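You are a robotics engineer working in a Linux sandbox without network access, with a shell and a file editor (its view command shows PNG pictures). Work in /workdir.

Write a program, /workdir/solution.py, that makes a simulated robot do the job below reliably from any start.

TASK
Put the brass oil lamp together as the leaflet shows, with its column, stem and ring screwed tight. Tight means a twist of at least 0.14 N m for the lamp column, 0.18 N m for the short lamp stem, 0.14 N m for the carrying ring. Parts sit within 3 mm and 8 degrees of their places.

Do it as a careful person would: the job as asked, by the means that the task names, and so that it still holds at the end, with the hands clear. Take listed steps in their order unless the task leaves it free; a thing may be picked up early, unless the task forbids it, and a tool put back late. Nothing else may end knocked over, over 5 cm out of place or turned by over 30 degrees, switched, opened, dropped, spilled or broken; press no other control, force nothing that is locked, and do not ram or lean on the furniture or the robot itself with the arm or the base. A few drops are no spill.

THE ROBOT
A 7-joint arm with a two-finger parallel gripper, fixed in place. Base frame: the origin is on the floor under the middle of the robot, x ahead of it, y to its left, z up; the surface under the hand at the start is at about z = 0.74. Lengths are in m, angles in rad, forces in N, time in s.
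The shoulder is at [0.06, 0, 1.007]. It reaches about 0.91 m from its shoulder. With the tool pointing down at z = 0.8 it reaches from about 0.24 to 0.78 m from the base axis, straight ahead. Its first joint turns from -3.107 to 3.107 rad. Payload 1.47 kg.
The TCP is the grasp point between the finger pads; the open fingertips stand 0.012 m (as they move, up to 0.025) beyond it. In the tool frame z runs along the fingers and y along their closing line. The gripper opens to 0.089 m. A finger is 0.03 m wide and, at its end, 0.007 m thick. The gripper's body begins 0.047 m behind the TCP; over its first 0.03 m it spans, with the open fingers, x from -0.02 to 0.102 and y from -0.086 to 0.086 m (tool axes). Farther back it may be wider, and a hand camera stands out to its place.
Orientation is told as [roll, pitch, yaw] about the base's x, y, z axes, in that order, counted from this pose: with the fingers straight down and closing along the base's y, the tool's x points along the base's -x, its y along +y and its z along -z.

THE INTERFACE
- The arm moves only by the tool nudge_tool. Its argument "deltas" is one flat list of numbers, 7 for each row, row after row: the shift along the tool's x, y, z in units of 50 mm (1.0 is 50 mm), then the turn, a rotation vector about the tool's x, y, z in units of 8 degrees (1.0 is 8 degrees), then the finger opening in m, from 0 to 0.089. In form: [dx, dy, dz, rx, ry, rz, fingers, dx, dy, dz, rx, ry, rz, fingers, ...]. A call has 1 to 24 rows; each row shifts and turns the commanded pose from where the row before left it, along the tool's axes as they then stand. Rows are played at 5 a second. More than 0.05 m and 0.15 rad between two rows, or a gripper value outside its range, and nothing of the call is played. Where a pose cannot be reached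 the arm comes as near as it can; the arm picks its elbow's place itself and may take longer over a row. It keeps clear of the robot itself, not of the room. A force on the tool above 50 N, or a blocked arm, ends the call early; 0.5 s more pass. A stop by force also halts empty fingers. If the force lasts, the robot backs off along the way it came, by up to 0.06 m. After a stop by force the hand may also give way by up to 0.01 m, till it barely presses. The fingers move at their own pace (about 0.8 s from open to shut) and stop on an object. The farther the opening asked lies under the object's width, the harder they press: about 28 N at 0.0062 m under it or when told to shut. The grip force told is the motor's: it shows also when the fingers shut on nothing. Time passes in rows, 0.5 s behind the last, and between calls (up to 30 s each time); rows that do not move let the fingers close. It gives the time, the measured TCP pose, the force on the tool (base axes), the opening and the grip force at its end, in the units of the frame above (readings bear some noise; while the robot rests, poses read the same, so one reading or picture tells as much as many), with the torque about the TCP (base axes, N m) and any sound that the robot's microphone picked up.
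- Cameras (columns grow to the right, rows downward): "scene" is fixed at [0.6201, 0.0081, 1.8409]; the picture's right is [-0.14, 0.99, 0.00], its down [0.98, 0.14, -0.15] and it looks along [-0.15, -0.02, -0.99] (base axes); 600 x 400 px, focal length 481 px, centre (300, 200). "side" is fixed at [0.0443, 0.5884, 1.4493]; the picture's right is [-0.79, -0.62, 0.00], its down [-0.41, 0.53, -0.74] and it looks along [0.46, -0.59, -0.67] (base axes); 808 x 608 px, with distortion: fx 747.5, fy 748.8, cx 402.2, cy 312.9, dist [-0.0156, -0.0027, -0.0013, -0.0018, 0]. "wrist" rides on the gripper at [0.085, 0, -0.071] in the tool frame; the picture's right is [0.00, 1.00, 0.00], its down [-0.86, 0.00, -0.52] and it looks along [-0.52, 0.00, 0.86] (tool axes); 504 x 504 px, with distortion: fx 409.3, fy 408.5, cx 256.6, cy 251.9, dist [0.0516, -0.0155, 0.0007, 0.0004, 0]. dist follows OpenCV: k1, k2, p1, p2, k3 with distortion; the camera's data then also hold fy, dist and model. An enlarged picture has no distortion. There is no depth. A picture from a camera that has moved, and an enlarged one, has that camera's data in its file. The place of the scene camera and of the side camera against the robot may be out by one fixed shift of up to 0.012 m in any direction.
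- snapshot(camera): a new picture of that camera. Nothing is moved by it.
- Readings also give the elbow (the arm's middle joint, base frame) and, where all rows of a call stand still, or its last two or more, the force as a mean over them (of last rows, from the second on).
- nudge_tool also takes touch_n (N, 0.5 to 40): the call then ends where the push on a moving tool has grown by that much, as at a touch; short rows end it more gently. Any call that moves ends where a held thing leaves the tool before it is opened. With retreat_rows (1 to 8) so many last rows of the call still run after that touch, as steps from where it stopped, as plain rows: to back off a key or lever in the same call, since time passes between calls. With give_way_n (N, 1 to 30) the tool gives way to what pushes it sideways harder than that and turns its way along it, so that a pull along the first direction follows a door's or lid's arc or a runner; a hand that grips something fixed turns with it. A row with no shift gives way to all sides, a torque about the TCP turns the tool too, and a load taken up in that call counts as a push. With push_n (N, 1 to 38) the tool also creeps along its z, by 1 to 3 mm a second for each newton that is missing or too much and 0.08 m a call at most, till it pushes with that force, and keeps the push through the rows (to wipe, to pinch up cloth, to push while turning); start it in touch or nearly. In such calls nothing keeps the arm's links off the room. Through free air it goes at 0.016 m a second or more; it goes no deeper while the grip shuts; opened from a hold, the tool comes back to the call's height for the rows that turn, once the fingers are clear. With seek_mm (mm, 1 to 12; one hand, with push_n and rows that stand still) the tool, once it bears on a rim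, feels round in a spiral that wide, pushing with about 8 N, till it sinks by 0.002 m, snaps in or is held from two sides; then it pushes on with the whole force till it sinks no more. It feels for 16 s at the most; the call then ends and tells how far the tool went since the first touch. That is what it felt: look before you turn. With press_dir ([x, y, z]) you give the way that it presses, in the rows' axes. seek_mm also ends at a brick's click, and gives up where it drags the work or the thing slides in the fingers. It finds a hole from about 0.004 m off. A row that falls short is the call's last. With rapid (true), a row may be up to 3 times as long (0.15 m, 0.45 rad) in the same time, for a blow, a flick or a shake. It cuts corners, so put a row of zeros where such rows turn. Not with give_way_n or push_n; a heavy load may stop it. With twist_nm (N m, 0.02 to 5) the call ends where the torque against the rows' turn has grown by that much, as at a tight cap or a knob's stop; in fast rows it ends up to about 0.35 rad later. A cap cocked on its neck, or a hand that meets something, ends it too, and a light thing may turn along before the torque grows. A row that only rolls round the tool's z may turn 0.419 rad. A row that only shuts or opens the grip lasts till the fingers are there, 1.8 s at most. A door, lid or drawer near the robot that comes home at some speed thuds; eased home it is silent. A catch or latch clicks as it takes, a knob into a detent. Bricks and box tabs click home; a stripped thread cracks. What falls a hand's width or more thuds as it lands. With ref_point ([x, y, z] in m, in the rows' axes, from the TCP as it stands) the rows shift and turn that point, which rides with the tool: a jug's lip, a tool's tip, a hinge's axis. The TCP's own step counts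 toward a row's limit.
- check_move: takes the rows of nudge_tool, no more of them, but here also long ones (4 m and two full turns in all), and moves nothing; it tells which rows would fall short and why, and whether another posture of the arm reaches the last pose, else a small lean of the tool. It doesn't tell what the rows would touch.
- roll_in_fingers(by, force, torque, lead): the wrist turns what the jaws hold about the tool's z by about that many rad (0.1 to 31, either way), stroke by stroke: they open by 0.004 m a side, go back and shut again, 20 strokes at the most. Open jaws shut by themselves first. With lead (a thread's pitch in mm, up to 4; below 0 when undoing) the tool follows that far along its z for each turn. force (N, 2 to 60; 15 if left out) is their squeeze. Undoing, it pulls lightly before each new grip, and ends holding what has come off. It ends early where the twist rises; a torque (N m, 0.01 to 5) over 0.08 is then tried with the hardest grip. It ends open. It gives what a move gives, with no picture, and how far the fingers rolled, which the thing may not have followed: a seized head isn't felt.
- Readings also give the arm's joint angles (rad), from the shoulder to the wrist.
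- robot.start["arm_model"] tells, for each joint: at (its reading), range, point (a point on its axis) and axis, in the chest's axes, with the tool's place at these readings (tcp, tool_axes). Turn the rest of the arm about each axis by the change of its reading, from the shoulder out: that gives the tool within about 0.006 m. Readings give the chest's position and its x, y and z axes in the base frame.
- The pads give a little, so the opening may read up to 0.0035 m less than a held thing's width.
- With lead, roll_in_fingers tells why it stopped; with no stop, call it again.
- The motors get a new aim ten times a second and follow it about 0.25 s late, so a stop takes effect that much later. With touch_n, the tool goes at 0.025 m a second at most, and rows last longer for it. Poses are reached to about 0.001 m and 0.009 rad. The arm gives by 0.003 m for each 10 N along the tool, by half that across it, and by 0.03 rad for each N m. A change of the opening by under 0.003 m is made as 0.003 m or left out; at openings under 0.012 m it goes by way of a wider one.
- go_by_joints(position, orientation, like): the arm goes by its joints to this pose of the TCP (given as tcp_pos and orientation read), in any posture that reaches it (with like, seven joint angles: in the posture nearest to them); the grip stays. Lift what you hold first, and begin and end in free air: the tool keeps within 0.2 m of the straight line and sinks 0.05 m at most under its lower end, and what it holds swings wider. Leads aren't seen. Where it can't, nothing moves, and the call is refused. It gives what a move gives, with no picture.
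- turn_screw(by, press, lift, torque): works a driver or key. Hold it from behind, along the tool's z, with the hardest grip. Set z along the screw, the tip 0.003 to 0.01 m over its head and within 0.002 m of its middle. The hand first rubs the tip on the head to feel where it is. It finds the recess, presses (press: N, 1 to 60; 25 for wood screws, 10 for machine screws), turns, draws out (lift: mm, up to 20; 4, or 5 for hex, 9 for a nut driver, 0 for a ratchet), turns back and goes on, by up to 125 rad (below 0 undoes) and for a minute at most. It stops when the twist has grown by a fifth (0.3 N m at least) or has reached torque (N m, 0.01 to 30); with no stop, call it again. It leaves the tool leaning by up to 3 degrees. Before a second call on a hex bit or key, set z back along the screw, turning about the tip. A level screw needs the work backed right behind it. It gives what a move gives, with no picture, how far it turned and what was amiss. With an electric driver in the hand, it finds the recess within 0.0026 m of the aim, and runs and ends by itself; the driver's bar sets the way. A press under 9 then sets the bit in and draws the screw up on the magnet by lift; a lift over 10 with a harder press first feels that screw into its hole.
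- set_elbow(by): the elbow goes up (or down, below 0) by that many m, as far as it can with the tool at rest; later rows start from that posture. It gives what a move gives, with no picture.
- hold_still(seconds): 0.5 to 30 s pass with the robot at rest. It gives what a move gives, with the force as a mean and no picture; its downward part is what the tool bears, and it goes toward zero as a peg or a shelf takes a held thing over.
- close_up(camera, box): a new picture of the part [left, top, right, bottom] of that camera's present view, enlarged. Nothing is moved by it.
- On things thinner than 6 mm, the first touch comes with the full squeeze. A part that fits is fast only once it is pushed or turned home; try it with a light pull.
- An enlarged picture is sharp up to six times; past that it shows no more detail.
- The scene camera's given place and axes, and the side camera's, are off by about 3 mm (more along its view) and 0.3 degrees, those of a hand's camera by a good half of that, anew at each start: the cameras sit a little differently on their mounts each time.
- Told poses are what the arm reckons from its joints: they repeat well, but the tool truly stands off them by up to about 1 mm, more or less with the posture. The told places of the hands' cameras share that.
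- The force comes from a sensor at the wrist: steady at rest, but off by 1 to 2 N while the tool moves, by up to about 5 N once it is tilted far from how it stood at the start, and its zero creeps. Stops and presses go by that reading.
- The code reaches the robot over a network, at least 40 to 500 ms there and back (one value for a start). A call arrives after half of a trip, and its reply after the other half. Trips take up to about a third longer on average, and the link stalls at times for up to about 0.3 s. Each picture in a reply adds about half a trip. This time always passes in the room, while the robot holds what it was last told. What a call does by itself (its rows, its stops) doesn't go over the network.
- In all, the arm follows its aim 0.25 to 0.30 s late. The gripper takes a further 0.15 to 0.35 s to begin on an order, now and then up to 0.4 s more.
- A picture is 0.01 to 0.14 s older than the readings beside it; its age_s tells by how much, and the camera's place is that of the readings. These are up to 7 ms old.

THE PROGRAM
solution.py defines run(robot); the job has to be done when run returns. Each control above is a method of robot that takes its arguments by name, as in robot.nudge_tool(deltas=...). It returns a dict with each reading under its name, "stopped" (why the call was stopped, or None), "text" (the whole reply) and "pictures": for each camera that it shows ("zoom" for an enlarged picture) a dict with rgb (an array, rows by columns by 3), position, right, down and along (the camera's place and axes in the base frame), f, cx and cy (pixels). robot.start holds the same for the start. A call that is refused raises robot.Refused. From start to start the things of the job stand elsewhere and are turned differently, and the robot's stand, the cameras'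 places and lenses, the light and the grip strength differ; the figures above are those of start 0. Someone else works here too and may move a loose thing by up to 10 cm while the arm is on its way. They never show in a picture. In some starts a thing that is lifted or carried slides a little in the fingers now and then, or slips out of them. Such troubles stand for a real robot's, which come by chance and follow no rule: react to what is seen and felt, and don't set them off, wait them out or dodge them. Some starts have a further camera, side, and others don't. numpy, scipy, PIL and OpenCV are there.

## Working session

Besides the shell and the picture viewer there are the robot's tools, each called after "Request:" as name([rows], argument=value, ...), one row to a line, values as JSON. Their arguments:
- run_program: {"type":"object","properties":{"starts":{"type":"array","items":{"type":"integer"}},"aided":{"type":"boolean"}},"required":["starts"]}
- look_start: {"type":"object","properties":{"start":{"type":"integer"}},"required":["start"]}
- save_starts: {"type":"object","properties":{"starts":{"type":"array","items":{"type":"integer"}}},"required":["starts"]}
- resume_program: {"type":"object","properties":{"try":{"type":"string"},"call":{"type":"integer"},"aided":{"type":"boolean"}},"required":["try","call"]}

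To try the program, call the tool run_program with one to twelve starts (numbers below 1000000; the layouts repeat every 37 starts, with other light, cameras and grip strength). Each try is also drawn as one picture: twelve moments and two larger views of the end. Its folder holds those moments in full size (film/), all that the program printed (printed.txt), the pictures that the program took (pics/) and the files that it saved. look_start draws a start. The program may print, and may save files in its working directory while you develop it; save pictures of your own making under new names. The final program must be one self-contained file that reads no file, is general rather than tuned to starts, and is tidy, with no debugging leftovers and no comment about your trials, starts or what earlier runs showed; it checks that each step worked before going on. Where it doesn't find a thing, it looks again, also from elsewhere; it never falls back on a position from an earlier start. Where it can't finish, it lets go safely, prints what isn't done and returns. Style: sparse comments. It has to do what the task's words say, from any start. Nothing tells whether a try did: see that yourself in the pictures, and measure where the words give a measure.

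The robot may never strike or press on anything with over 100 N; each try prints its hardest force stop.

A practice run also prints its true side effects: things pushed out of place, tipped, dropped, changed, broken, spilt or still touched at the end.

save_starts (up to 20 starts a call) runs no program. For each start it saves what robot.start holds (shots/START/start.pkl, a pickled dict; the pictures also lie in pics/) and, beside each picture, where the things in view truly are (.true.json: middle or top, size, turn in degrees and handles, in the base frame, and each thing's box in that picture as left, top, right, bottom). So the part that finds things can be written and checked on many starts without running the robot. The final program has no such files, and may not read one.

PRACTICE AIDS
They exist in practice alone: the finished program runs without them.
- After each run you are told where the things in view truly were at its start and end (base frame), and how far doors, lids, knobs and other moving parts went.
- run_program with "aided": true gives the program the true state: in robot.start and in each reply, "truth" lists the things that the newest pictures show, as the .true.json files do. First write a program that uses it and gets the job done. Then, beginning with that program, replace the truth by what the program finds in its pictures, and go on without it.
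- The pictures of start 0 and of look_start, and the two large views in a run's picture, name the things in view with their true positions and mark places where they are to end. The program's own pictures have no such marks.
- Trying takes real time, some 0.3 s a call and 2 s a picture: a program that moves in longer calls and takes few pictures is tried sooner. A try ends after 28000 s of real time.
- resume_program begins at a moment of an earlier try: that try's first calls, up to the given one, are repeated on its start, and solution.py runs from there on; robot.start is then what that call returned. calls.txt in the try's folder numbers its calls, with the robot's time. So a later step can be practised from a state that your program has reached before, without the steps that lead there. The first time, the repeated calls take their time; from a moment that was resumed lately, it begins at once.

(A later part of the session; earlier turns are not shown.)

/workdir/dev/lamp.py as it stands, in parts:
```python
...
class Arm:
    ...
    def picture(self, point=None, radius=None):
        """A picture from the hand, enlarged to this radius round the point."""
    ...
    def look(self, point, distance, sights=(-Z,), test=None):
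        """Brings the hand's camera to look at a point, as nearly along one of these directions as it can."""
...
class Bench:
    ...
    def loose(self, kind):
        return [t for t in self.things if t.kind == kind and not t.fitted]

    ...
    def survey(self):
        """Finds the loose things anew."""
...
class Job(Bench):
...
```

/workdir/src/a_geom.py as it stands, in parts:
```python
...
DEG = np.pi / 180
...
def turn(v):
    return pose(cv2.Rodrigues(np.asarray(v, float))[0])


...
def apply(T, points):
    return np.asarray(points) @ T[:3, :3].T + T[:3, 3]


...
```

```bash
cd /workdir && cat src/d_arm.py
```

```text
# ---------------------------------------------------------------- kinematics and clearance

# Balls round the arm: the joint they are measured from, the two joint axes they lie along, and how far (mm).
BALL = 0.05
LINK_BALLS = [(3, [3, 2], [(-50, 0), (0, 0), (40, 0), (30, -50), (0, -100)]),
              (3, [3, 4], [(-50, 50), (-40, 100), (-20, 150)]),
              (4, [3, 4], [(-35, -290), (0, -250), (0, -210), (0, -170)]),
              (4, [5, 4], [(0, -130), (0, -85), (0, -45), (-35, -90), (-45, -50), (-45, -5), (-10, 0), (22, 0)]),
              (6, [5, 6], [(5, -55), (8, -90)])]


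class Chain:
    """The arm's kinematics, for many postures at once."""

    def __init__(self, start):
        model, chest = start['arm_model'], np.array(start['chest position'])
        self.rest, self.pivots, self.axes = np.array(model['at']), chest + model['point'], unit(model['axis'])
        self.low, self.high = (np.array(model['range']) + [0.12, -0.12]).T
        self.tool = pose(Rotation.from_matrix(np.transpose(model['tool_axes'])).as_matrix(), chest + model['tcp'])
        self.cross = np.array([np.cross(np.eye(3), axis) for axis in self.axes])
        self.shoulder = self.pivots[0]

    def forward(self, Q):
        Q = np.atleast_2d(Q) - self.rest
        R, t = np.eye(3), np.zeros((len(Q), 3))
        axes, pivots = np.empty((2, len(Q), 7, 3))
        for i, K in enumerate(self.cross):
            axes[:, i], pivots[:, i] = R @ self.axes[i], R @ self.pivots[i] + t
            R = R @ (np.eye(3) + np.sin(Q[:, i, None, None]) * K + (1 - np.cos(Q[:, i, None, None])) * (K @ K))
            t = pivots[:, i] - R @ self.pivots[i]
        T = np.tile(np.eye(4), (len(Q), 1, 1))
        T[:, :3, :3], T[:, :3, 3] = R @ self.tool[:3, :3], R @ self.tool[:3, 3] + t
        return T, axes, pivots

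    def solve(self, goals, Q, steps=30):
        """Postures near Q for these poses, and which of them get there."""
        goals, Q = np.asarray(goals), np.array(Q, float)
        error, live = np.ones(len(Q)), np.arange(len(Q))
        for _ in range(steps):
            T, axes, pivots = self.forward(Q[live])
            miss = np.c_[goals[live, :3, 3] - T[:, :3, 3],
                         0.3 * rotvec(goals[live, :3, :3] @ T[:, :3, :3].transpose(0, 2, 1))]
            error[live] = np.linalg.norm(miss, axis=1)
            free = np.where((Q[live] <= self.low) | (Q[live] >= self.high), 0.2, 1.0)
            J = np.concatenate([np.cross(axes, T[:, None, :3, 3] - pivots), 0.3 * axes], 2) * free[..., None]
            d = (J @ np.linalg.solve(J.transpose(0, 2, 1) @ J + 4e-4 * np.eye(6), miss[..., None]))[..., 0] * free
            Q[live] = np.clip(Q[live] + d / np.maximum(1, abs(d).max(1, keepdims=True) / 0.45), self.low, self.high)
            live = live[error[live] > 0.3 * MM]
            if not len(live):
                break
        return Q, error < 1.0 * MM

    def strain(self, Q):
        stretched, folded = np.maximum(1.0 - Q[:, 3], 0), np.maximum(Q[:, 3] - 2.55, 0)
        limits = np.maximum(0.3 - np.minimum(Q - self.low, self.high - Q), 0).sum(1)
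        bent_back = 1 - ramp(Q[:, 5], 0, 0.45)
        return 0.7 * abs(Q[:, 2]) + 0.25 * abs(Q[:, 4]) + 4 * stretched + 3 * folded + 4 * limits + bent_back

    def near_enough(self, goals):
        out = goals[:, :3, 3] - 0.247 * goals[:, :3, 2] - self.shoulder
        along = (out * goals[:, :3, 2]).sum(1)
        return np.hypot(along, np.sqrt(np.maximum((out * out).sum(1) - along ** 2, 0)) - 0.076) < 0.645

    def postures(self, goals):
        """The easiest posture for each pose and its cost, which is infinite out of reach."""
        goals = np.asarray(goals)
        best, cost = np.zeros((len(goals), 7)), np.full(len(goals), np.inf)
        near = np.flatnonzero(self.near_enough(goals))
        if len(near):
            seeds = np.array([(0, 0.3, 0, 1.8, q5, q6, 0) for q5, q6 in ((0, 1.2), (1.3, 1.2), (-1.3, 1.2), (0, -0.6))])
            wanted, Q = np.repeat(goals[near], len(seeds), 0), np.tile(seeds, (len(near), 1))
            Q[:, 0] = heading((wanted[:, :3, 3] - 0.2 * wanted[:, :3, 2] - self.shoulder).T)
            gap = self.forward(Q)[0][:, :3, :3].transpose(0, 2, 1) @ wanted[:, :3, :3]
            Q[:, 6] = np.arctan2(gap[:, 1, 0] - gap[:, 0, 1], gap[:, 0, 0] + gap[:, 1, 1])
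            Q, reached = self.solve(wanted, Q)
            costs = np.where(reached & (Q[:, 3] > 0.55), self.strain(Q), np.inf).reshape(len(near), -1)
            best[near] = Q.reshape(len(near), -1, 7)[np.arange(len(near)), costs.argmin(1)]
            cost[near] = costs.min(1)
        return best, cost

    def links(self, Q):
        """Centres of the balls that cover the arm from the elbow to the wrist."""
        _, axes, pivots = self.forward(Q)
        balls = [pivots[:, at, None] + np.multiply(offsets, MM) @ axes[:, ways] for at, ways, offsets in LINK_BALLS]
        return np.concatenate(balls, 1)


def post(x, y, radius, top):
    return np.array([(x + radius * np.cos(a), y + radius * np.sin(a), z)
                     for a in circle(16) for z in np.arange(TABLE, top, 0.025)])


STAND = np.r_[post(0.06, 0, 0.08, 1.09), post(-0.10, 0.17, 0.028, 1.5)]


class Obstacles:
    """The table, the robot's own stand, these things, and the wall behind the leaflet."""

    def __init__(self, things):
        self.points = np.vstack([STAND] + [thing.points for thing in things])
        self.columns, self.tree = self.points.T.copy(), cKDTree(self.points)
        self.walls = [(t.T[:3, 0], max(0.88, t.T[:3, 0] @ t.T[:3, 3] + 0.17)) for t in things if t.kind == 'leaflet']

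    def room_gap(self, points):
        return min([points[:, 2].min() - TABLE] + [far - (points @ back).max() for back, far in self.walls])

    def hand_gap(self, T, boxes, limit=0.01):
        corners = apply(T, box_corners(boxes).reshape(-1, 3))
        inside = (self.columns > corners.min(0)[:, None] - limit) & (self.columns < corners.max(0)[:, None] + limit)
        near = apply(inverse(T), self.points[inside[0] & inside[1] & inside[2]])
        corners[:32, 2] += 2.2 * MM  # the fingers may come that much nearer to the table
        return min(self.room_gap(corners), box_distance(boxes, near, limit))

    def gap(self, points, limit=0.02):
        return min(limit, self.room_gap(points), self.tree.query(points, distance_upper_bound=limit)[0].min())

    def arm_gap(self, links):
        return self.gap(links.reshape(-1, 3), 0.15) - BALL


# ---------------------------------------------------------------- moving

OPEN = 0.089
ROOMY = 0.03
HAND_CAMERA = np.array([0.085, 0, -0.071])
SWIVELS = np.outer([-1.4, -0.7, 0.7, 1.4], [-0.6, 0, 1, 0, -0.5, 0, 0])


def tool_pose(reply):
    return pose(Rotation.from_euler('xyz', reply['orientation']).as_matrix(), reply['tcp_pos']) @ DOWN


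def camera_pose(shot):
    return frame(shot['along'], np.asarray(shot['right']), shot['position'])


class Arm:
    def __init__(self, robot, things):
        self.robot, self.things, self.cameras = robot, things, robot.start['pictures']
        self.reply, self.T = robot.start, tool_pose(robot.start)
        self.chain = Chain(robot.start)
        self.opening = min(self.width, OPEN)
        self.held, self.hold, self.held_width = None, None, 0.0
        told = camera_pose(self.cameras['wrist'])
        self.mount = pose((inverse(self.T) @ told)[:3, :3], HAND_CAMERA)
        self.offsets = [told[:3, 3] - apply(self.T, HAND_CAMERA)]
        self.lens = np.eye(4)
        self.shunned = []

    @property
    def q(self):
        return np.array(self.reply['joint angles'])

    @property
    def width(self):
        return self.reply['grip_width']

    def note(self, reply):
        self.reply, self.T = reply, tool_pose(reply)
        if reply['stopped']: trace('stopped:', reply['stopped'][:90], reply['ft_force'], reply['wrist_torque'])  #DBG
        if 'sound' in reply['text'] or 'heard' in reply['text']: trace('SOUND', reply['text'][-400:])  #DBG
        if self.held:
            self.held.T = self.T @ self.hold
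            if self.width < self.held_width - 6 * MM or 'left the' in (reply['stopped'] or ''):
                trace('DROP', reply['text'])  #DBG
                kind = self.held.kind
                self.things.remove(self.held)
                self.held = None
                raise Setback(f'the {kind} slipped out of the fingers')
        return reply['stopped']

    def obstacles(self, *left_out):
        return Obstacles([t for t in self.things if t is not self.held and t not in left_out])

    def play(self, rows, **options):
        """Plays rows (shift in m, turn in rad); gives why they were stopped, if they were."""
        rows = [[*np.divide(row[:3], 0.05), *np.divide(row[3:], 8 * DEG), self.opening] for row in rows]
        for part in np.array_split(np.array(rows), (len(rows) + 23) // 24):
            stopped = self.note(self.robot.nudge_tool(deltas=part.ravel().tolist(), **options))
            if stopped:
                return stopped
        return None

    def move(self, goal, step=0.02, rest=1, **options):
        start = self.T
        way, spin = goal[:3, 3] - start[:3, 3], rotvec(inverse(start) @ goal)
        n = int(max(np.linalg.norm(way) / step, np.linalg.norm(spin) / 0.1)) + 1
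        rows = [np.r_[way @ (start @ turn(spin * i / n))[:3, :3], spin] / n for i in range(n)]
        return self.play(rows + [np.zeros(6)] * rest, **options)

    def slide(self, way, **options):
        return self.move(shift(way) @ self.T, **options)

    def fingers(self, opening):
        self.opening = float(np.clip(opening, 0, OPEN))
        self.play([np.zeros(6)] * 2)

    def spread(self, opening):
        """Sets the empty fingers to this opening, unless they would come near something here."""
        if opening < self.width or self.obstacles().hand_gap(self.T, hand_boxes(opening)) > 8 * MM:
            self.fingers(opening)

    def gaps(self, Q, obstacles):
        """Yields the tool's place and the least clearance in each posture."""
        boxes = hand_boxes(self.width)
        load = apply(self.hold, self.held.shape.points[::3]) if self.held else None
        for T, links in zip(self.chain.forward(Q)[0], self.chain.links(Q)):
            gap = min(obstacles.hand_gap(T, boxes, ROOMY), obstacles.arm_gap(links))
            yield T[:3, 3], gap if load is None else min(gap, obstacles.gap(apply(T, load), ROOMY))

    def stages(self, a, b):
        coarse = self.chain.forward(np.linspace(a, b, 12))[0] @ np.array([[0, 0, 0.06, 1], [0.11, 0, -0.08, 1]]).T
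        return np.linspace(a, b, int(np.linalg.norm(np.diff(coarse, axis=0), axis=1).sum(0).max() / 0.015) + 2)

    def route(self, goal):
        """Postures that lead to the goal: straight, over the top, or by a random search from both ends."""
        obstacles, start, lift = self.obstacles(), self.q, -np.eye(7)[1]
        ends = list(self.gaps([start, goal], obstacles))

        def needed(place, room):
            return min(room, *(least - 2 * MM + 5 * room * np.linalg.norm(place - end) for end, least in ends))

        def free(*stops, room=ROOMY):
            return all(gap >= needed(place, room)
                       for a, b in zip(stops, stops[1:]) for place, gap in self.gaps(self.stages(a, b), obstacles))

        routes = [[]]
        for height in (0.12, 0.25, 0.45, 0.7):
            routes += [[(start + goal) / 2 + height * lift], [start + height * lift, goal + height * lift]]
        for vias in routes:
            if free(start, *vias, goal):
                return [*vias, goal]
        trees, rng = ([[start]], [[goal]]), np.random.default_rng(len(self.shunned))
        for i in range(1500):
            grown, other, room = trees[i % 2], trees[1 - i % 2], ROOMY * (1 - i / 2500)
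            path = grown[int(len(grown) * rng.random() ** 2)]
            step = rng.normal(0, 1, 7) * [1, 1, 0.3, 1.5, 1, 1.5, 1.5] + lift
            q = np.clip(path[-1] + step * rng.choice([0.07, 0.15, 0.3]), self.chain.low, self.chain.high)
            if len(path) < 4 and q[3] > 0.6 and free(path[-1], q, room=room):
                grown.append(path + [q])
                for branch in sorted(other, key=lambda branch: abs(branch[-1] - q).sum() + 0.5 * len(branch))[:2]:
                    if free(q, branch[-1], room=room):
                        stops = grown[-1] + branch[::-1]
                        return stops[::-1 if i % 2 else 1][1:]
        raise Setback('there is no free way for the arm')

    def swing(self, q, T=None, splits=2):
        """Goes by the joints, in stretches so short that the tool keeps near a straight line."""
        path = self.chain.forward(np.linspace(self.q, q, 15))[0][:, :3, 3]
        bow = np.linalg.norm(path - np.linspace(path[0], path[-1], 15), axis=1).max()
        if bow < 0.15 and path[:, 2].min() > min(path[0, 2], path[-1, 2]) - 0.035:
            goal = self.chain.forward(q)[0][0] if T is None else T
            angles = Rotation.from_matrix((goal @ DOWN)[:3, :3]).as_euler('xyz')
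            try:
                reply = self.robot.go_by_joints(position=goal[:3, 3].tolist(), orientation=angles.tolist(),
                                                like=q.tolist())
                if self.note(reply):
                    raise Setback(f'the arm was stopped on its way: {reply["stopped"]}')
                if abs(self.q - q).max() > 0.3: trace('NOTE posture', self.q, q)  #DBG
                return
            except self.robot.Refused as refusal:
                trace('NOTE refused', self.q, q, splits)  #DBG
                if not splits:
                    raise Setback(f'the arm refused a move: {refusal}')
                splits -= 1
        self.swing((self.q + q) / 2, None, splits)
        self.swing(q, T, splits)

    def travel(self, q, T=None):
        self.shunned.append(q)
        for via in self.route(q)[:-1]:
            self.swing(via)
        self.swing(q, T)
        self.shunned.pop()

    def reachable(self, goals, costs, obstacles, margin=0.02, batch=120):
        """Yields cost, index and posture of the poses that the arm reaches with its links clear, the cheapest first."""
        goals, costs = np.asarray(goals), np.asarray(costs, float)
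        order = [i for i in np.argsort(costs, kind='stable') if np.isfinite(costs[i])]
        order = np.array(order, int)[self.chain.near_enough(goals[order])]
        waiting = []

        def queue(chosen, Q, strain, swivelled):
            total = costs[chosen] + strain + 0.08 * abs(Q - self.q).sum(1)
            total += sum(1.5 * (abs(Q - q)[:, :6].max(1) < 0.4) for q in self.shunned)
            waiting.extend((*entry, swivelled) for entry in zip(total, chosen, Q) if np.isfinite(entry[0]))
            waiting.sort(key=lambda entry: entry[0])

        for first in range(0, len(order), batch):
            chosen = order[first:first + batch]
            queue(chosen, *self.chain.postures(goals[chosen]), False)
            bound = costs[order[first + batch]] + 0.6 if first + batch < len(order) else np.inf
            while waiting and waiting[0][0] <= bound:
                cost, i, q, swivelled = waiting.pop(0)
                gap = obstacles.arm_gap(self.chain.links(q))
                if gap >= margin:
                    yield cost, i, q
                elif gap > -0.03 and not swivelled:
                    Q, reached = self.chain.solve([goals[i]] * len(SWIVELS), q + SWIVELS)
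                    queue([i] * len(Q), Q, np.where(reached, self.chain.strain(Q) + 0.8, np.inf), True)

    def follows(self, q, goals, obstacles):
        """Whether the arm gets to all these poses from about this posture, with its links clear."""
        Q, reached = self.chain.solve(goals, [q] * len(goals), 15)
        return (reached.all() and Q[:, 3].min() > 0.5 and abs(Q - q).max() < 0.9
                and obstacles.arm_gap(self.chain.links(Q)) > 0.012)

    def go_near(self, q, T):
        """Travels to a pose, in a posture like this one."""
        Q, reached = self.chain.solve([T], [q])
        if not reached[0]:
            raise Setback('a pose is out of reach')
        self.travel(Q[0], T)

    def go_to_one(self, goals, costs, margin=0.025, test=None):
        """Travels to the best of these poses that is free."""
        obstacles, tries = self.obstacles(), 0
        for _, i, q in self.reachable(goals, costs, obstacles, margin):
            if next(self.gaps([q], obstacles))[1] >= margin and (test is None or test(goals[i], q)):
                try:
                    self.travel(q, goals[i])
                    return i
                except Setback:
                    tries += 1
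                    if tries > 4:
                        raise
        raise Setback('no free pose in reach')

    def shoot(self, camera, box):
        shot = self.robot.close_up(camera=camera, box=[int(v) for v in box])['pictures']['zoom']
        return Picture(shot['rgb'], camera_pose(shot), shot['f'], shot['cx'], shot['cy'])

    def picture(self, point=None, radius=None):
        """A picture from the hand, enlarged to this radius round the point."""
        camera = self.cameras['wrist']
        size = min(camera['rgb'].shape[:2])
        corner, side = np.zeros(2), size
        if point is not None:
            v = apply(inverse(self.T @ self.mount), point)
            side = int(np.clip(2 * camera['f'] * radius / max(v[2], 0.05), size / 5, size))
            middle = [camera['cx'], camera['cy']] + camera['f'] * v[:2] / max(v[2], 0.05)
            corner = np.clip(middle - side / 2, 0, size - side).astype(int)
        pic = self.shoot('wrist', [*corner, *(corner + side)])
        self.offsets.append(pic.eye - apply(self.T, HAND_CAMERA))
        told = shift(-np.median(self.offsets, axis=0)) @ pic.C
        pic.C, self.T = told @ self.lens, told @ inverse(self.mount)
        pic.tool = self.T  #DBG
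        if self.held:
            self.held.T, pic.cluttered = self.T @ self.hold, True
        boxes = hand_boxes(self.width + 1.5 * MM * bool(self.held))
        pic.blank(box_corners(boxes[:8]), self.T, int(0.008 * pic.f) + 1)
        return pic

    def scene_pictures(self):
        """The scene camera's view in four enlarged parts, with the arm left blank."""
        h, w = self.cameras['scene']['rgb'].shape[:2]
        pics = [self.shoot('scene', np.r_[corner, corner + 1] * [w, h, w, h] / 2) for corner in BOX_CORNERS[:4, 1:]]
        for pic in pics:
            blank_arm(pic, self.chain, self.q, self.T)
        return pics

    def look(self, point, distance, sights=(-Z,), test=None):
        """Brings the hand's camera to look at a point, as nearly along one of these directions as it can."""
        goals, costs = [], []
        directions = [-Z] + [slanted(a, b) for a in np.array([15, 30, 45, 60]) * DEG for b in circle(12)]
        for direction, roll, nearer in itertools.product(directions, circle(12), (1.0, 0.8)):
            eye = frame(direction, level(roll), point - direction * distance * nearer)
            goals.append(eye @ inverse(self.mount))
            costs.append(2.5 * np.arccos(np.clip(np.max(sights @ direction), -1, 1)) + 3 * (1 - nearer))
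        try:
            self.go_to_one(goals, costs, test=test)
        except Setback:
            self.go_to_one(goals, costs, margin=0.015)


def blank_arm(pic, chain, q, T):
    pivots = chain.forward(q)[2][0]
    joints = [pivots[0] - 0.27 * Z, pivots[0], pivots[2], pivots[3], pivots[4], apply(T, -0.25 * Z)]
    ball = unit([v for v in itertools.product((-1, 0, 1), repeat=3) if any(v)])
    pic.blank([np.r_[a + r * ball, b + r * ball] for a, b, r in zip(joints, joints[1:], (0.08, 0.1, 0.1, 0.11, 0.08))])
    pic.blank(box_corners(hand_boxes(OPEN) + [-0.012, 0.012]), T)
```

View /workdir/start0/pics/000_scene.png

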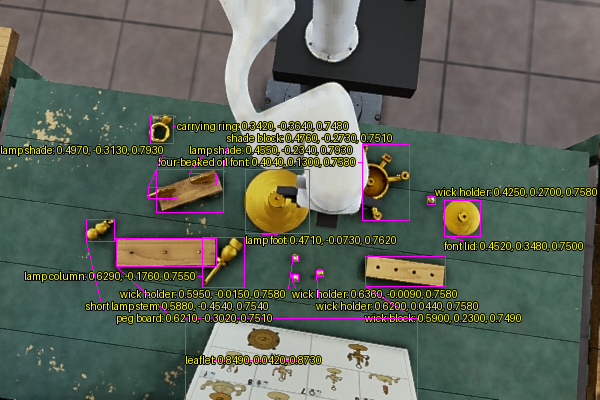

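```bash
cd /workdir && ls view pics | head -80; ls runs | tail -50 | tr '\n' ' '; ls dev; cat dev/build.py; cat dev/ev.sh
```

```text
pics:

view:
a.png
b.png
scenes0.png
scenes18.png
scenes9.png
sides1.png
sides10.png
019_start0 020_start0 021_start0 022_start0 023_start0 024_start1 024_start2 024_start3 025_start18 025_start4 025_start5 026_start18 026_start4 026_start5 027_start4 027_start7 028_start7 029_start7 030_start7 031_start7 032_start7 033_start7 034_start7 035_start7 036_start0 037_start0 038_start0 039_start7 040_start7 041_start7 042_start7 043_start10 043_start11 043_start6 043_start8 044_start6 045_start0 045_start12 045_start13 045_start14 045_start4 045_start9 046_start0 047_start0 048_start15 048_start16 048_start17 048_start19 048_start2 048_start7 __pycache__
armfit.py
build.py
bundle.py
collect.py
dbg.py
dbgf.py
dbgf3.py
dl.py
ev.sh
ex.py
faults.py
faults2.py
faults3.py
found0.pkl
found1.pkl
found13.pkl
found14.pkl
found3.pkl
found4.pkl
found9.pkl
geo.pkl
grid.py
holdset.py
hook.py
l.sh
lamp.py
log.sh
params.pkl
resume.txt
sheet.py
show.py
st.py
sub.py
summ.py
t1.py
t10.py
t2.py
t3.py
t4.py
t5.py
t6.py
t7.py
t8.py
t9.py
tfit.py
thold.py
tmp
tplan.py
tscene.py
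viz.py
import glob,sys
src=''.join(open(f).read() for f in sorted(glob.glob('/workdir/src/*.py')))
open('/workdir/dev/lamp.py','w').write(src+'\ndef trace(*a,**k): pass\n')
if len(sys.argv)>1:
    if sys.argv[1]=='final': out=''.join(l for l in src.splitlines(True) if '#DBG' not in l).rstrip()+'\n'
    else: out=src.rstrip()+'\n\n'+open(sys.argv[1]).read()
    open('/workdir/solution.py','w').write(out)
#!/bin/bash
# events of a run: ev.sh RUN
for d in /workdir/runs/$(printf %03d $1)_*; do echo "== $d"; 
awk '/SETBACK|DROP|SOUND|SEEK|doubtful|survey|lens|put down|Not done|Error|Traceback|NOTE/ {print; next} / hold /{ if ($0 ~ /hold wick/) {a=$6;b=$7} else {a=$5;b=$6}; if (a!=b || a<0.85) print; next} / twist / { if ($4<0.9 && $4>0) print }' $d/trace.txt | sed 's/  */ /g; s/\[ /[/g; s/ \]/]/g' | cut -c1-${2:-190}; done
```

```bash
cd /workdir && cat src/a_geom.py
```

```text
"""Assembles the brass oil lamp: finds the parts, fits them in the leaflet's order and screws them tight."""
import contextlib
import itertools

import cv2
import numpy as np
from scipy.spatial import ConvexHull, cKDTree
from scipy.spatial.transform import Rotation

MM = 0.001
DEG = np.pi / 180
TABLE = 0.74
X, Y, Z = np.eye(3)
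DOWN = np.diag([-1.0, 1.0, -1.0, 1.0])
inverse = np.linalg.inv


class Setback(Exception):
    """A step did not work."""


class Missing(Setback):
    """A part is nowhere on the table."""


# ---------------------------------------------------------------- poses

def unit(v):
    v = np.asarray(v, float)
    return v / (np.linalg.norm(v, axis=-1, keepdims=True) + 1e-12)


def pose(R=np.eye(3), p=(0, 0, 0)):
    T = np.eye(4)
    T[:3, :3], T[:3, 3] = R, p
    return T


def shift(p):
    return pose(p=p)


def turn(v):
    return pose(cv2.Rodrigues(np.asarray(v, float))[0])


def rotvec(T):
    return Rotation.from_matrix(T[..., :3, :3]).as_rotvec()


def apply(T, points):
    return np.asarray(points) @ T[:3, :3].T + T[:3, 3]


def frame(z, x_hint, p):
    z = unit(z)
    x = unit(x_hint - np.dot(x_hint, z) * z)
    return pose(np.c_[x, np.cross(z, x), z], p)


def about(point, motion):
    return shift(point) @ motion @ shift(-np.asarray(point))


def heading(v):
    return np.arctan2(v[1], v[0])


def level(angle):
    return np.array([np.cos(angle), np.sin(angle), 0.0])


def slanted(lean, angle):
    """The direction that leans so far from straight down, toward this heading."""
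    return np.sin(lean) * level(angle) - np.cos(lean) * Z


def swung(a, b):
    """The least turn that takes direction a to b."""
    axis = np.cross(a, b)
    return turn(unit(axis) * np.arctan2(np.linalg.norm(axis), a @ b))


def wrap(angle, period=2 * np.pi):
    return (angle + period / 2) % period - period / 2


def circle(n):
    return np.arange(n) * 2 * np.pi / n


# ---------------------------------------------------------------- shapes

class Shape:
    """Convex pieces for masks, rays and clearance, and edge samples for fitting. Built in mm."""

    def __init__(self, colour='brass', step=1.0, grain=3.0):
        self.colour, self.step, self.grain = colour, step, grain
        self.pieces, self.samples = [], []

    def edge(self, at, points, tangent, face_a, face_b, sharp):
        R = at[:3, :3].T
        vectors = [np.broadcast_to(v, points.shape) @ R for v in (tangent, face_a, face_b)]
        self.samples.append(np.c_[apply(at, points) * MM, np.hstack(vectors), np.full(len(points), sharp)])

    def stations(self, a, b):
        n = max(1, int(np.linalg.norm(b - a) / self.step))
        return a + (np.arange(n)[:, None] + 0.5) / n * (b - a)

    def lathe(self, profile, at=np.eye(4), creases=True, solid=True):
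        """A body of revolution; the profile (r, z) runs with the solid on its left."""
        def swept(v, angles):
            return np.c_[v[0] * np.cos(angles), v[0] * np.sin(angles), np.full(len(angles), v[1])]

        profile = np.array(profile, float)
        runs = unit(np.diff(profile, axis=0))
        faces = runs[:, ::-1] * [1, -1]
        for i, (a, b) in enumerate(zip(profile, profile[1:])):
            if i:
                angles = circle(int(2 * np.pi * a[0] / self.step) + 4)
                bend = np.arcsin(np.clip(runs[i] @ -faces[i - 1], -1, 1))
                sharp = np.sign(bend) * (1 + (creases and abs(bend) > 0.6))
                self.edge(at, swept(a, angles), swept((1, 0), angles + np.pi / 2),
                          swept(faces[i - 1], angles), swept(faces[i], angles), sharp)
            if b[1] != a[1]:
                angles, half = circle(48), np.pi / 48
                for p in self.stations(a, b):
                    self.edge(at, swept(p, angles), swept(runs[i], angles),
                              swept(faces[i], angles - half), swept(faces[i], angles + half), 1)
            if solid and b[1] > a[1]:
                angles = circle(12 if max(a[0], b[0]) < 10 else 24)
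                self.pieces.append(apply(at, np.r_[swept(a, angles), swept(b, angles)]) * MM)
        return self

    def rod(self, a, b, radius):
        a, b = np.array(a, float), np.array(b, float)
        at = frame(b - a, unit([1, 2, 3]), a)
        return self.lathe([(radius, 0), (radius, np.linalg.norm(b - a))], at)

    def prism(self, outline, low, high, at=np.eye(4), hole=False):
        """An outline (x, y), counter-clockwise, drawn out along z; a hole only has its top rim."""
        corners = np.c_[outline, np.zeros(len(outline))]
        runs = unit(np.roll(corners, -1, 0) - corners)
        faces = np.cross(runs, Z) * (-1 if hole else 1)
        for i, a in enumerate(corners):
            along = self.stations(a, corners[(i + 1) % len(corners)])
            self.edge(at, along + high * Z, runs[i], faces[i], Z, 2)
            if not hole:
                self.edge(at, along + low * Z, runs[i], faces[i], -Z, 2)
                self.edge(at, self.stations(a + low * Z, a + high * Z), Z, faces[i - 1], faces[i], 2)
        if not hole:
            self.pieces.append(apply(at, np.r_[corners + low * Z, corners + high * Z]) * MM)
        return self

    def box(self, xs, ys, zs, at=np.eye(4), hole=False):
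        return self.prism([(xs[0], ys[0]), (xs[1], ys[0]), (xs[1], ys[1]), (xs[0], ys[1])], *zs, at, hole)

    def done(self):
        hulls = [ConvexHull(piece) for piece in self.pieces]
        planes = [np.unique(hull.equations.round(6), axis=0) for hull in hulls]
        self.planes = np.vstack(planes)
        self.firsts = np.cumsum([0] + [len(p) for p in planes[:-1]])
        self.corners = np.vstack(self.pieces)
        self.centre = (self.corners.min(0) + self.corners.max(0)) / 2
        self.radius = np.linalg.norm(self.corners - self.centre, axis=1).max()
        self.samples = np.vstack(self.samples)
        self.samples = np.random.default_rng(0).permutation(self.samples[self.depth(self.samples[:, :3]) < 0.2 * MM])
        points = [self.corners]
        for a, b, c in np.vstack([hull.points[hull.simplices] for hull in hulls]):
            n = int(max(map(np.linalg.norm, (b - a, c - a, c - b))) / (self.grain * MM)) + 1
            i, j = np.tril_indices(n + 1)
            points.append(a + np.outer(i - j, b - a) / n + np.outer(j, c - a) / n)
        points = np.vstack(points)
        points = points[np.unique(np.round(points / (self.grain * MM)), axis=0, return_index=True)[1]]
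        self.points = points[self.depth(points) < 1.0 * MM]
        return self

    def depth(self, points):
        """How deep points lie inside the shape."""
        gaps = points @ self.planes[:, :3].T + self.planes[:, 3]
        return -np.maximum.reduceat(gaps, self.firsts, axis=1).min(1)

    def hides(self, points, eye):
        gaps = points @ self.planes[:, :3].T + self.planes[:, 3] + 0.15 * MM
        slopes = (eye - points) @ self.planes[:, :3].T + 1e-12
        crossings = -gaps / slopes
        enter = np.maximum.reduceat(np.where(slopes < 0, crossings, 0), self.firsts, axis=1)
        leave = np.minimum.reduceat(np.where(slopes > 0, crossings, 1), self.firsts, axis=1)
        return (np.maximum(enter, 0) < np.minimum(leave, 1)).any(1)

    def outline(self, eye):
        """Edge samples facing the eye: points, normals across the line of sight, and which are silhouette."""
        s = self.samples
        sight = eye - s[:, :3]
        a, b = (sight * s[:, 6:9]).sum(1) > 0, (sight * s[:, 9:12]).sum(1) > 0
        rim = (a != b) & (s[:, 12] > 0)
        keep = rim | (a & b & (abs(s[:, 12]) == 2))
        s, sight, rim = s[keep], unit(sight[keep]), rim[keep]
        across = np.cross(s[:, 3:6], sight)
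        keep = np.linalg.norm(across, axis=1) > 0.35
        across = unit(across) * np.sign((across * (s[:, 6:9] + s[:, 9:12])).sum(1))[:, None]
        return s[keep, :3], across[keep], rim[keep]


UPRIGHT = turn(90 * DEG * X)
CUPS = [shift(78 * MM * level(angle)) for angle in circle(4) + 45 * DEG]
SLOTS = [turn(angle * Z) @ shift(66 * MM * X) @ turn(90 * DEG * Z) for angle in circle(2)]


def font_shape():
    s = Shape().lathe([(0, 0), (14, 0), (27, 5), (37, 14.5), (40, 21), (40, 34.3), (36.9, 34.3), (36.9, 30)])
    s.lathe([(8, 12), (8, 34.3), (4.4, 34.3), (4.4, 30)])
    for cup in CUPS:
        u = unit(cup[:3, 3])
        s.rod(34 * u + 12.5 * Z, 58 * u + 9.5 * Z, 6).rod(58 * u + 9.5 * Z, 78 * u + 14 * Z, 6)
        s.lathe([(5.8, 15.3), (8.5, 21.5), (8.5, 36.3), (5.4, 36.3), (5.4, 30)], shift(78 * u))
    for at in (np.eye(4), turn(np.pi * Z)):
        s.box((38, 60), (-4, 4), (19, 22), at).box((60.1, 71.9), (-9.4, 9.4), (15, 36.2), at)
        s.box((63, 69), (-6.5, 6.5), (15, 36.2), at, hole=True)
    s.done()
    reach = np.linalg.norm(s.points[:, :2], axis=1)
    s.points[(reach > 8.1 * MM) & (reach < 36 * MM) & (s.points[:, 2] > 24 * MM), 2] = 24 * MM  # room in the bowl
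    return s


def ring_shape():
    s = Shape().lathe([(4.3, 3), (4.3, 0), (10.9, 0), (10.9, 15), (6.8, 20), (0, 20)])
    at = shift(42 * Z) @ UPRIGHT
    section = [(19.8 + 3.8 * np.cos(a), 3.8 * np.sin(a)) for a in np.arange(18) * np.pi / 8]
    s.lathe(section, at, creases=False, solid=False)
    for angle in circle(24):
        ends = [r * level(angle + side) + z * Z for side in (0, np.pi / 12) for r, z in section[:16:2]]
        s.pieces.append(apply(at, ends) * MM)
    return s.done()


def shade_shape():
    half = [(6.4, 30.5), (19, 39), (27, 54), (28, 86), (14, 87)]
    s = Shape(grain=2.0).box((-5.6, 5.6), (-2.7, 2.7), (0, 36))
    return s.prism(half + [(0, 95)] + [(-x, z) for x, z in half[::-1]], -0.9, 0.9, UPRIGHT).done()


def block_shape(length, width, height, pegs=()):
    s = Shape('wood', 4.0, 5.0).box((-length / 2, length / 2), (-width / 2, width / 2), (0, height))
    for x in pegs:
        s.rod((x, 0, height), (x, 0, 23), 3.5)
    return s.done()


def leaflet_shape():
    """Its origin is the middle of its front edge, and x points behind it."""
    s = Shape('paper', 10.0, 10.0).box((0, 3), (-210, 210), (0, 297), turn(27 * DEG * Y) @ shift(1.5 * Z))
    return s.box((10, 193), (-210, 210), (0, 3)).done()


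SHAPES = {
    'foot': Shape(step=2.0, grain=5.0).lathe(
        [(0, 0), (74, 0), (74, 5.1), (50, 14), (26, 22), (18, 25.4), (18, 32.1), (3.9, 32.1), (3.9, 43), (2.9, 44),
         (0, 44)]).done(),
    'column': Shape().lathe(
        [(4.3, 3), (4.3, 0), (14.8, 0), (14.8, 15), (10.6, 18), (16.3, 26), (17.3, 32), (13.8, 42), (9.8, 50),
         (15.9, 55), (15.9, 60), (3.8, 60), (3.8, 124.6), (2.8, 125.6), (0, 125.6)]).done(),
    'font': font_shape(),
    'lid': Shape().lathe(
        [(0, 0), (36, 0), (41, 1.5), (41, 2.4), (12, 8.3), (12, 19.3), (11, 20.3), (4.4, 20.3), (4.4, 17)]).done(),
    'stem': Shape().lathe(
        [(4.3, 3), (4.3, 0), (12.35, 0), (12.35, 15), (8.8, 18), (13.35, 26), (11.8, 33), (7.8, 42), (10.9, 46),
         (10.9, 50.1), (3.7, 50.1), (3.7, 61), (2.7, 62), (0, 62)]).done(),
    'ring': ring_shape(),
    'wick holder': Shape('small brass', 0.6, 2.0).lathe(
        [(0, 0), (2.9, 0), (3.9, 1), (3.9, 12), (7.5, 12), (7.5, 24), (3.2, 26.3), (3.2, 35), (2.3, 37),
         (0, 37)]).done(),
    'shade': shade_shape(),
    'shade block': block_shape(140, 50, 22),
    'peg board': block_shape(220, 60, 12, (-75, 0, 75)),
    'wick block': block_shape(170, 44, 19),
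    'leaflet': leaflet_shape(),
}
ROUND = ('foot', 'column', 'lid', 'stem', 'wick holder')


class Thing:
    def __init__(self, kind, T):
        self.kind, self.shape, self.T = kind, SHAPES[kind], T
        self.fitted = self.tight = self.checked = False

    @property
    def centre(self):
        return apply(self.T, self.shape.centre)

    @property
    def points(self):
        return apply(self.T, self.shape.points)

    @property
    def upright(self):
        return self.T[2, 2] > 0.95

    @property
    def flat(self):
        return self.kind == 'shade' and abs(self.T[2, 1]) > 0.99 and self.centre[2] < TABLE + 4 * MM

    @property
    def aloft(self):
        return self.centre[2] > TABLE + 0.08


# ---------------------------------------------------------------- the hand's shape

def fingertip(width):
    """How far the fingertips stand beyond the TCP at this opening."""
    return np.interp(width / MM, [0, 15, 30, 50, 70, 89], [24, 25, 24.5, 22.5, 18.5, 12]) * MM


def hand_boxes(width):
    """The hand as boxes (x, y and z limits) in the tool frame; the first four are the fingers."""
    h, t = width / MM / 2, fingertip(width) / MM
    finger = [(-15, 15, h, h + 7, t - 40, t), (-9, 9, h, h + 13, t - 45, t - 9),
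              (-14, 14, h + 2, h + 18, t - 60, t - 40), (-8, 8, h, h + 32, t - 75, t - 55),
              (-8, 8, h, h + 52, t - 100, t - 64)]
    boxes = [box for a, b, c, d, e, f in finger for box in ((a, b, c, d, e, f), (a, b, -d, -c, e, f))]
    boxes += [(-27, 27, -52, 52, -90, -46), (-40, 40, -53, 53, -180, -80), (-59, -30, -20, 20, -121, -78),
              (71, 111, -16, 16, -102, -61), (30, 82, -12, 12, -132, -83), (-44, 44, -56, 44, -290, -180)]
    return np.array(boxes, float).reshape(-1, 3, 2) * MM


BOX_CORNERS = np.array(list(itertools.product((0, 1), repeat=3)))


def box_corners(boxes):
    return boxes[:, np.arange(3), BOX_CORNERS]


def box_distance(boxes, points, limit=0.03):
    """The least distance of any point from any box, up to a limit; below zero inside one."""
    points = np.ascontiguousarray(points.T)
    for group in (boxes[:10], boxes[10:]):
        if len(group):
            inside = (points > group[..., 0].min(0)[:, None] - limit) & (points < group[..., 1].max(0)[:, None] + limit)
            near = points[:, inside[0] & inside[1] & inside[2]]
            out = np.array([np.maximum(group[:, k, :1] - near[k], near[k] - group[:, k, 1:]) for k in range(3)])
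            most = out.max(0)
            close = most < limit
            distances = np.linalg.norm(np.maximum(out[:, close], 0), axis=0) + np.minimum(most[close], 0)
            limit = distances.min(initial=limit)
    return limit
```

```bash
cd /workdir && ls dev/tmp | head -30; find . -iname "*leaf*" | head; cat > dev/leaf.py <<'EOF'
def trace(*a, **k): pass
def run(robot):
    job = Job(robot)
    job.survey()
    leaf = job.loose('leaflet')[0]
    c = apply(leaf.T @ turn(27 * DEG * Y), (0, 0, 0.15))
    n = (leaf.T @ turn(27 * DEG * Y))[:3, 0]
    job.arm.look(c, 0.42, [n])
    pic = job.arm.picture()
    R = leaf.T @ turn(27 * DEG * Y)
    pics = [job.arm.picture(apply(R, (0, y, z)), 0.085) for z in (0.22, 0.08) for y in (0.14, 0, -0.14)]
EOF
python3 dev/build.py dev/leaf.py
```

```text
(no output)
```

Request:
run_program(starts=[0], aided=true)

```text
start 0: the program ran to its end; ended at 21 s after 24 calls; force stops 0; side effects: none; picture: runs/049_start0/film.png
truly, at the start (base frame, m): lamp foot middle [0.471, -0.073, 0.762], turned -82.0 degrees; four-beaked oil font middle [0.404, 0.13, 0.758], turned 153.0 degrees; wick holder middle [0.425, 0.27, 0.758], turned -57.0 degrees; wick holder middle [0.636, -0.009, 0.758], turned 161.0 degrees; wick holder middle [0.62, 0.044, 0.758], turned 42.0 degrees; wick holder middle [0.595, -0.015, 0.758], turned -99.0 degrees; font lid middle [0.452, 0.348, 0.75], turned -162.0 degrees; lamp shade middle [0.455, -0.234, 0.793], turned -62.0 degrees; lamp shade middle [0.497, -0.313, 0.793], turned -62.0 degrees; lamp column middle [0.629, -0.176, 0.755], turned 49.0 degrees; short lamp stem middle [0.588, -0.454, 0.754], turned -133.0 degrees; carrying ring middle [0.342, -0.364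, 0.748], turned 68.0 degrees; wick block middle [0.59, 0.23, 0.749], turned -90.0 degrees; leaflet middle [0.849, 0.042, 0.873], turned -91.0 degrees; shade block middle [0.476, -0.273, 0.751], turned -62.0 degrees; peg board middle [0.621, -0.302, 0.751], turned -82.0 degrees
truly, at the end (base frame, m): lamp foot middle [0.471, -0.073, 0.762], turned -82.0 degrees; four-beaked oil font middle [0.404, 0.13, 0.758], turned 153.0 degrees; wick holder middle [0.425, 0.27, 0.758], turned -57.0 degrees; wick holder middle [0.636, -0.009, 0.758], turned 161.0 degrees; wick holder middle [0.62, 0.044, 0.758], turned 42.0 degrees; wick holder middle [0.595, -0.015, 0.758], turned -99.0 degrees; font lid middle [0.452, 0.348, 0.75], turned -162.0 degrees; lamp shade middle [0.455, -0.234, 0.793], turned -62.0 degrees; lamp shade middle [0.497, -0.313, 0.793], turned -62.0 degrees; lamp column middle [0.629, -0.176, 0.755], turned 49.0 degrees; short lamp stem middle [0.588, -0.454, 0.754], turned -133.0 degrees; carrying ring middle [0.342, -0.364, 0.748], turned 68.0 degrees; leaflet middle [0.849, 0.042, 0.873], turned -91.0 degrees; wick block middle [0.59, 0.23, 0.749], turned -90.0 degrees
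```

```bash
cd /workdir && ls runs/049_start0/pics | grep png | tail -12; python3 - <<'EOF'
import glob,cv2,numpy as np
fs=sorted(glob.glob('/workdir/runs/049_start0/pics/*.png'))[-7:]
im=[cv2.imread(f) for f in fs]
print([i.shape for i in im])
cv2.imwrite('/workdir/view/b.png',im[0])
t=[cv2.resize(i,(560,560)) for i in im[1:]]
cv2.imwrite('/workdir/view/a.png',np.vstack([np.hstack(t[:3]),np.hstack(t[3:])]))
EOF
```

```text
011_zoom.png
015_zoom.png
016_zoom.png
017_zoom.png
018_zoom.png
021_zoom.png
022_zoom.png
023_zoom.png
024_zoom.png
025_zoom.png
026_zoom.png
027_zoom.png
[(504, 504, 3), (504, 504, 3), (504, 504, 3), (504, 504, 3), (504, 504, 3), (504, 504, 3), (504, 504, 3)]
```

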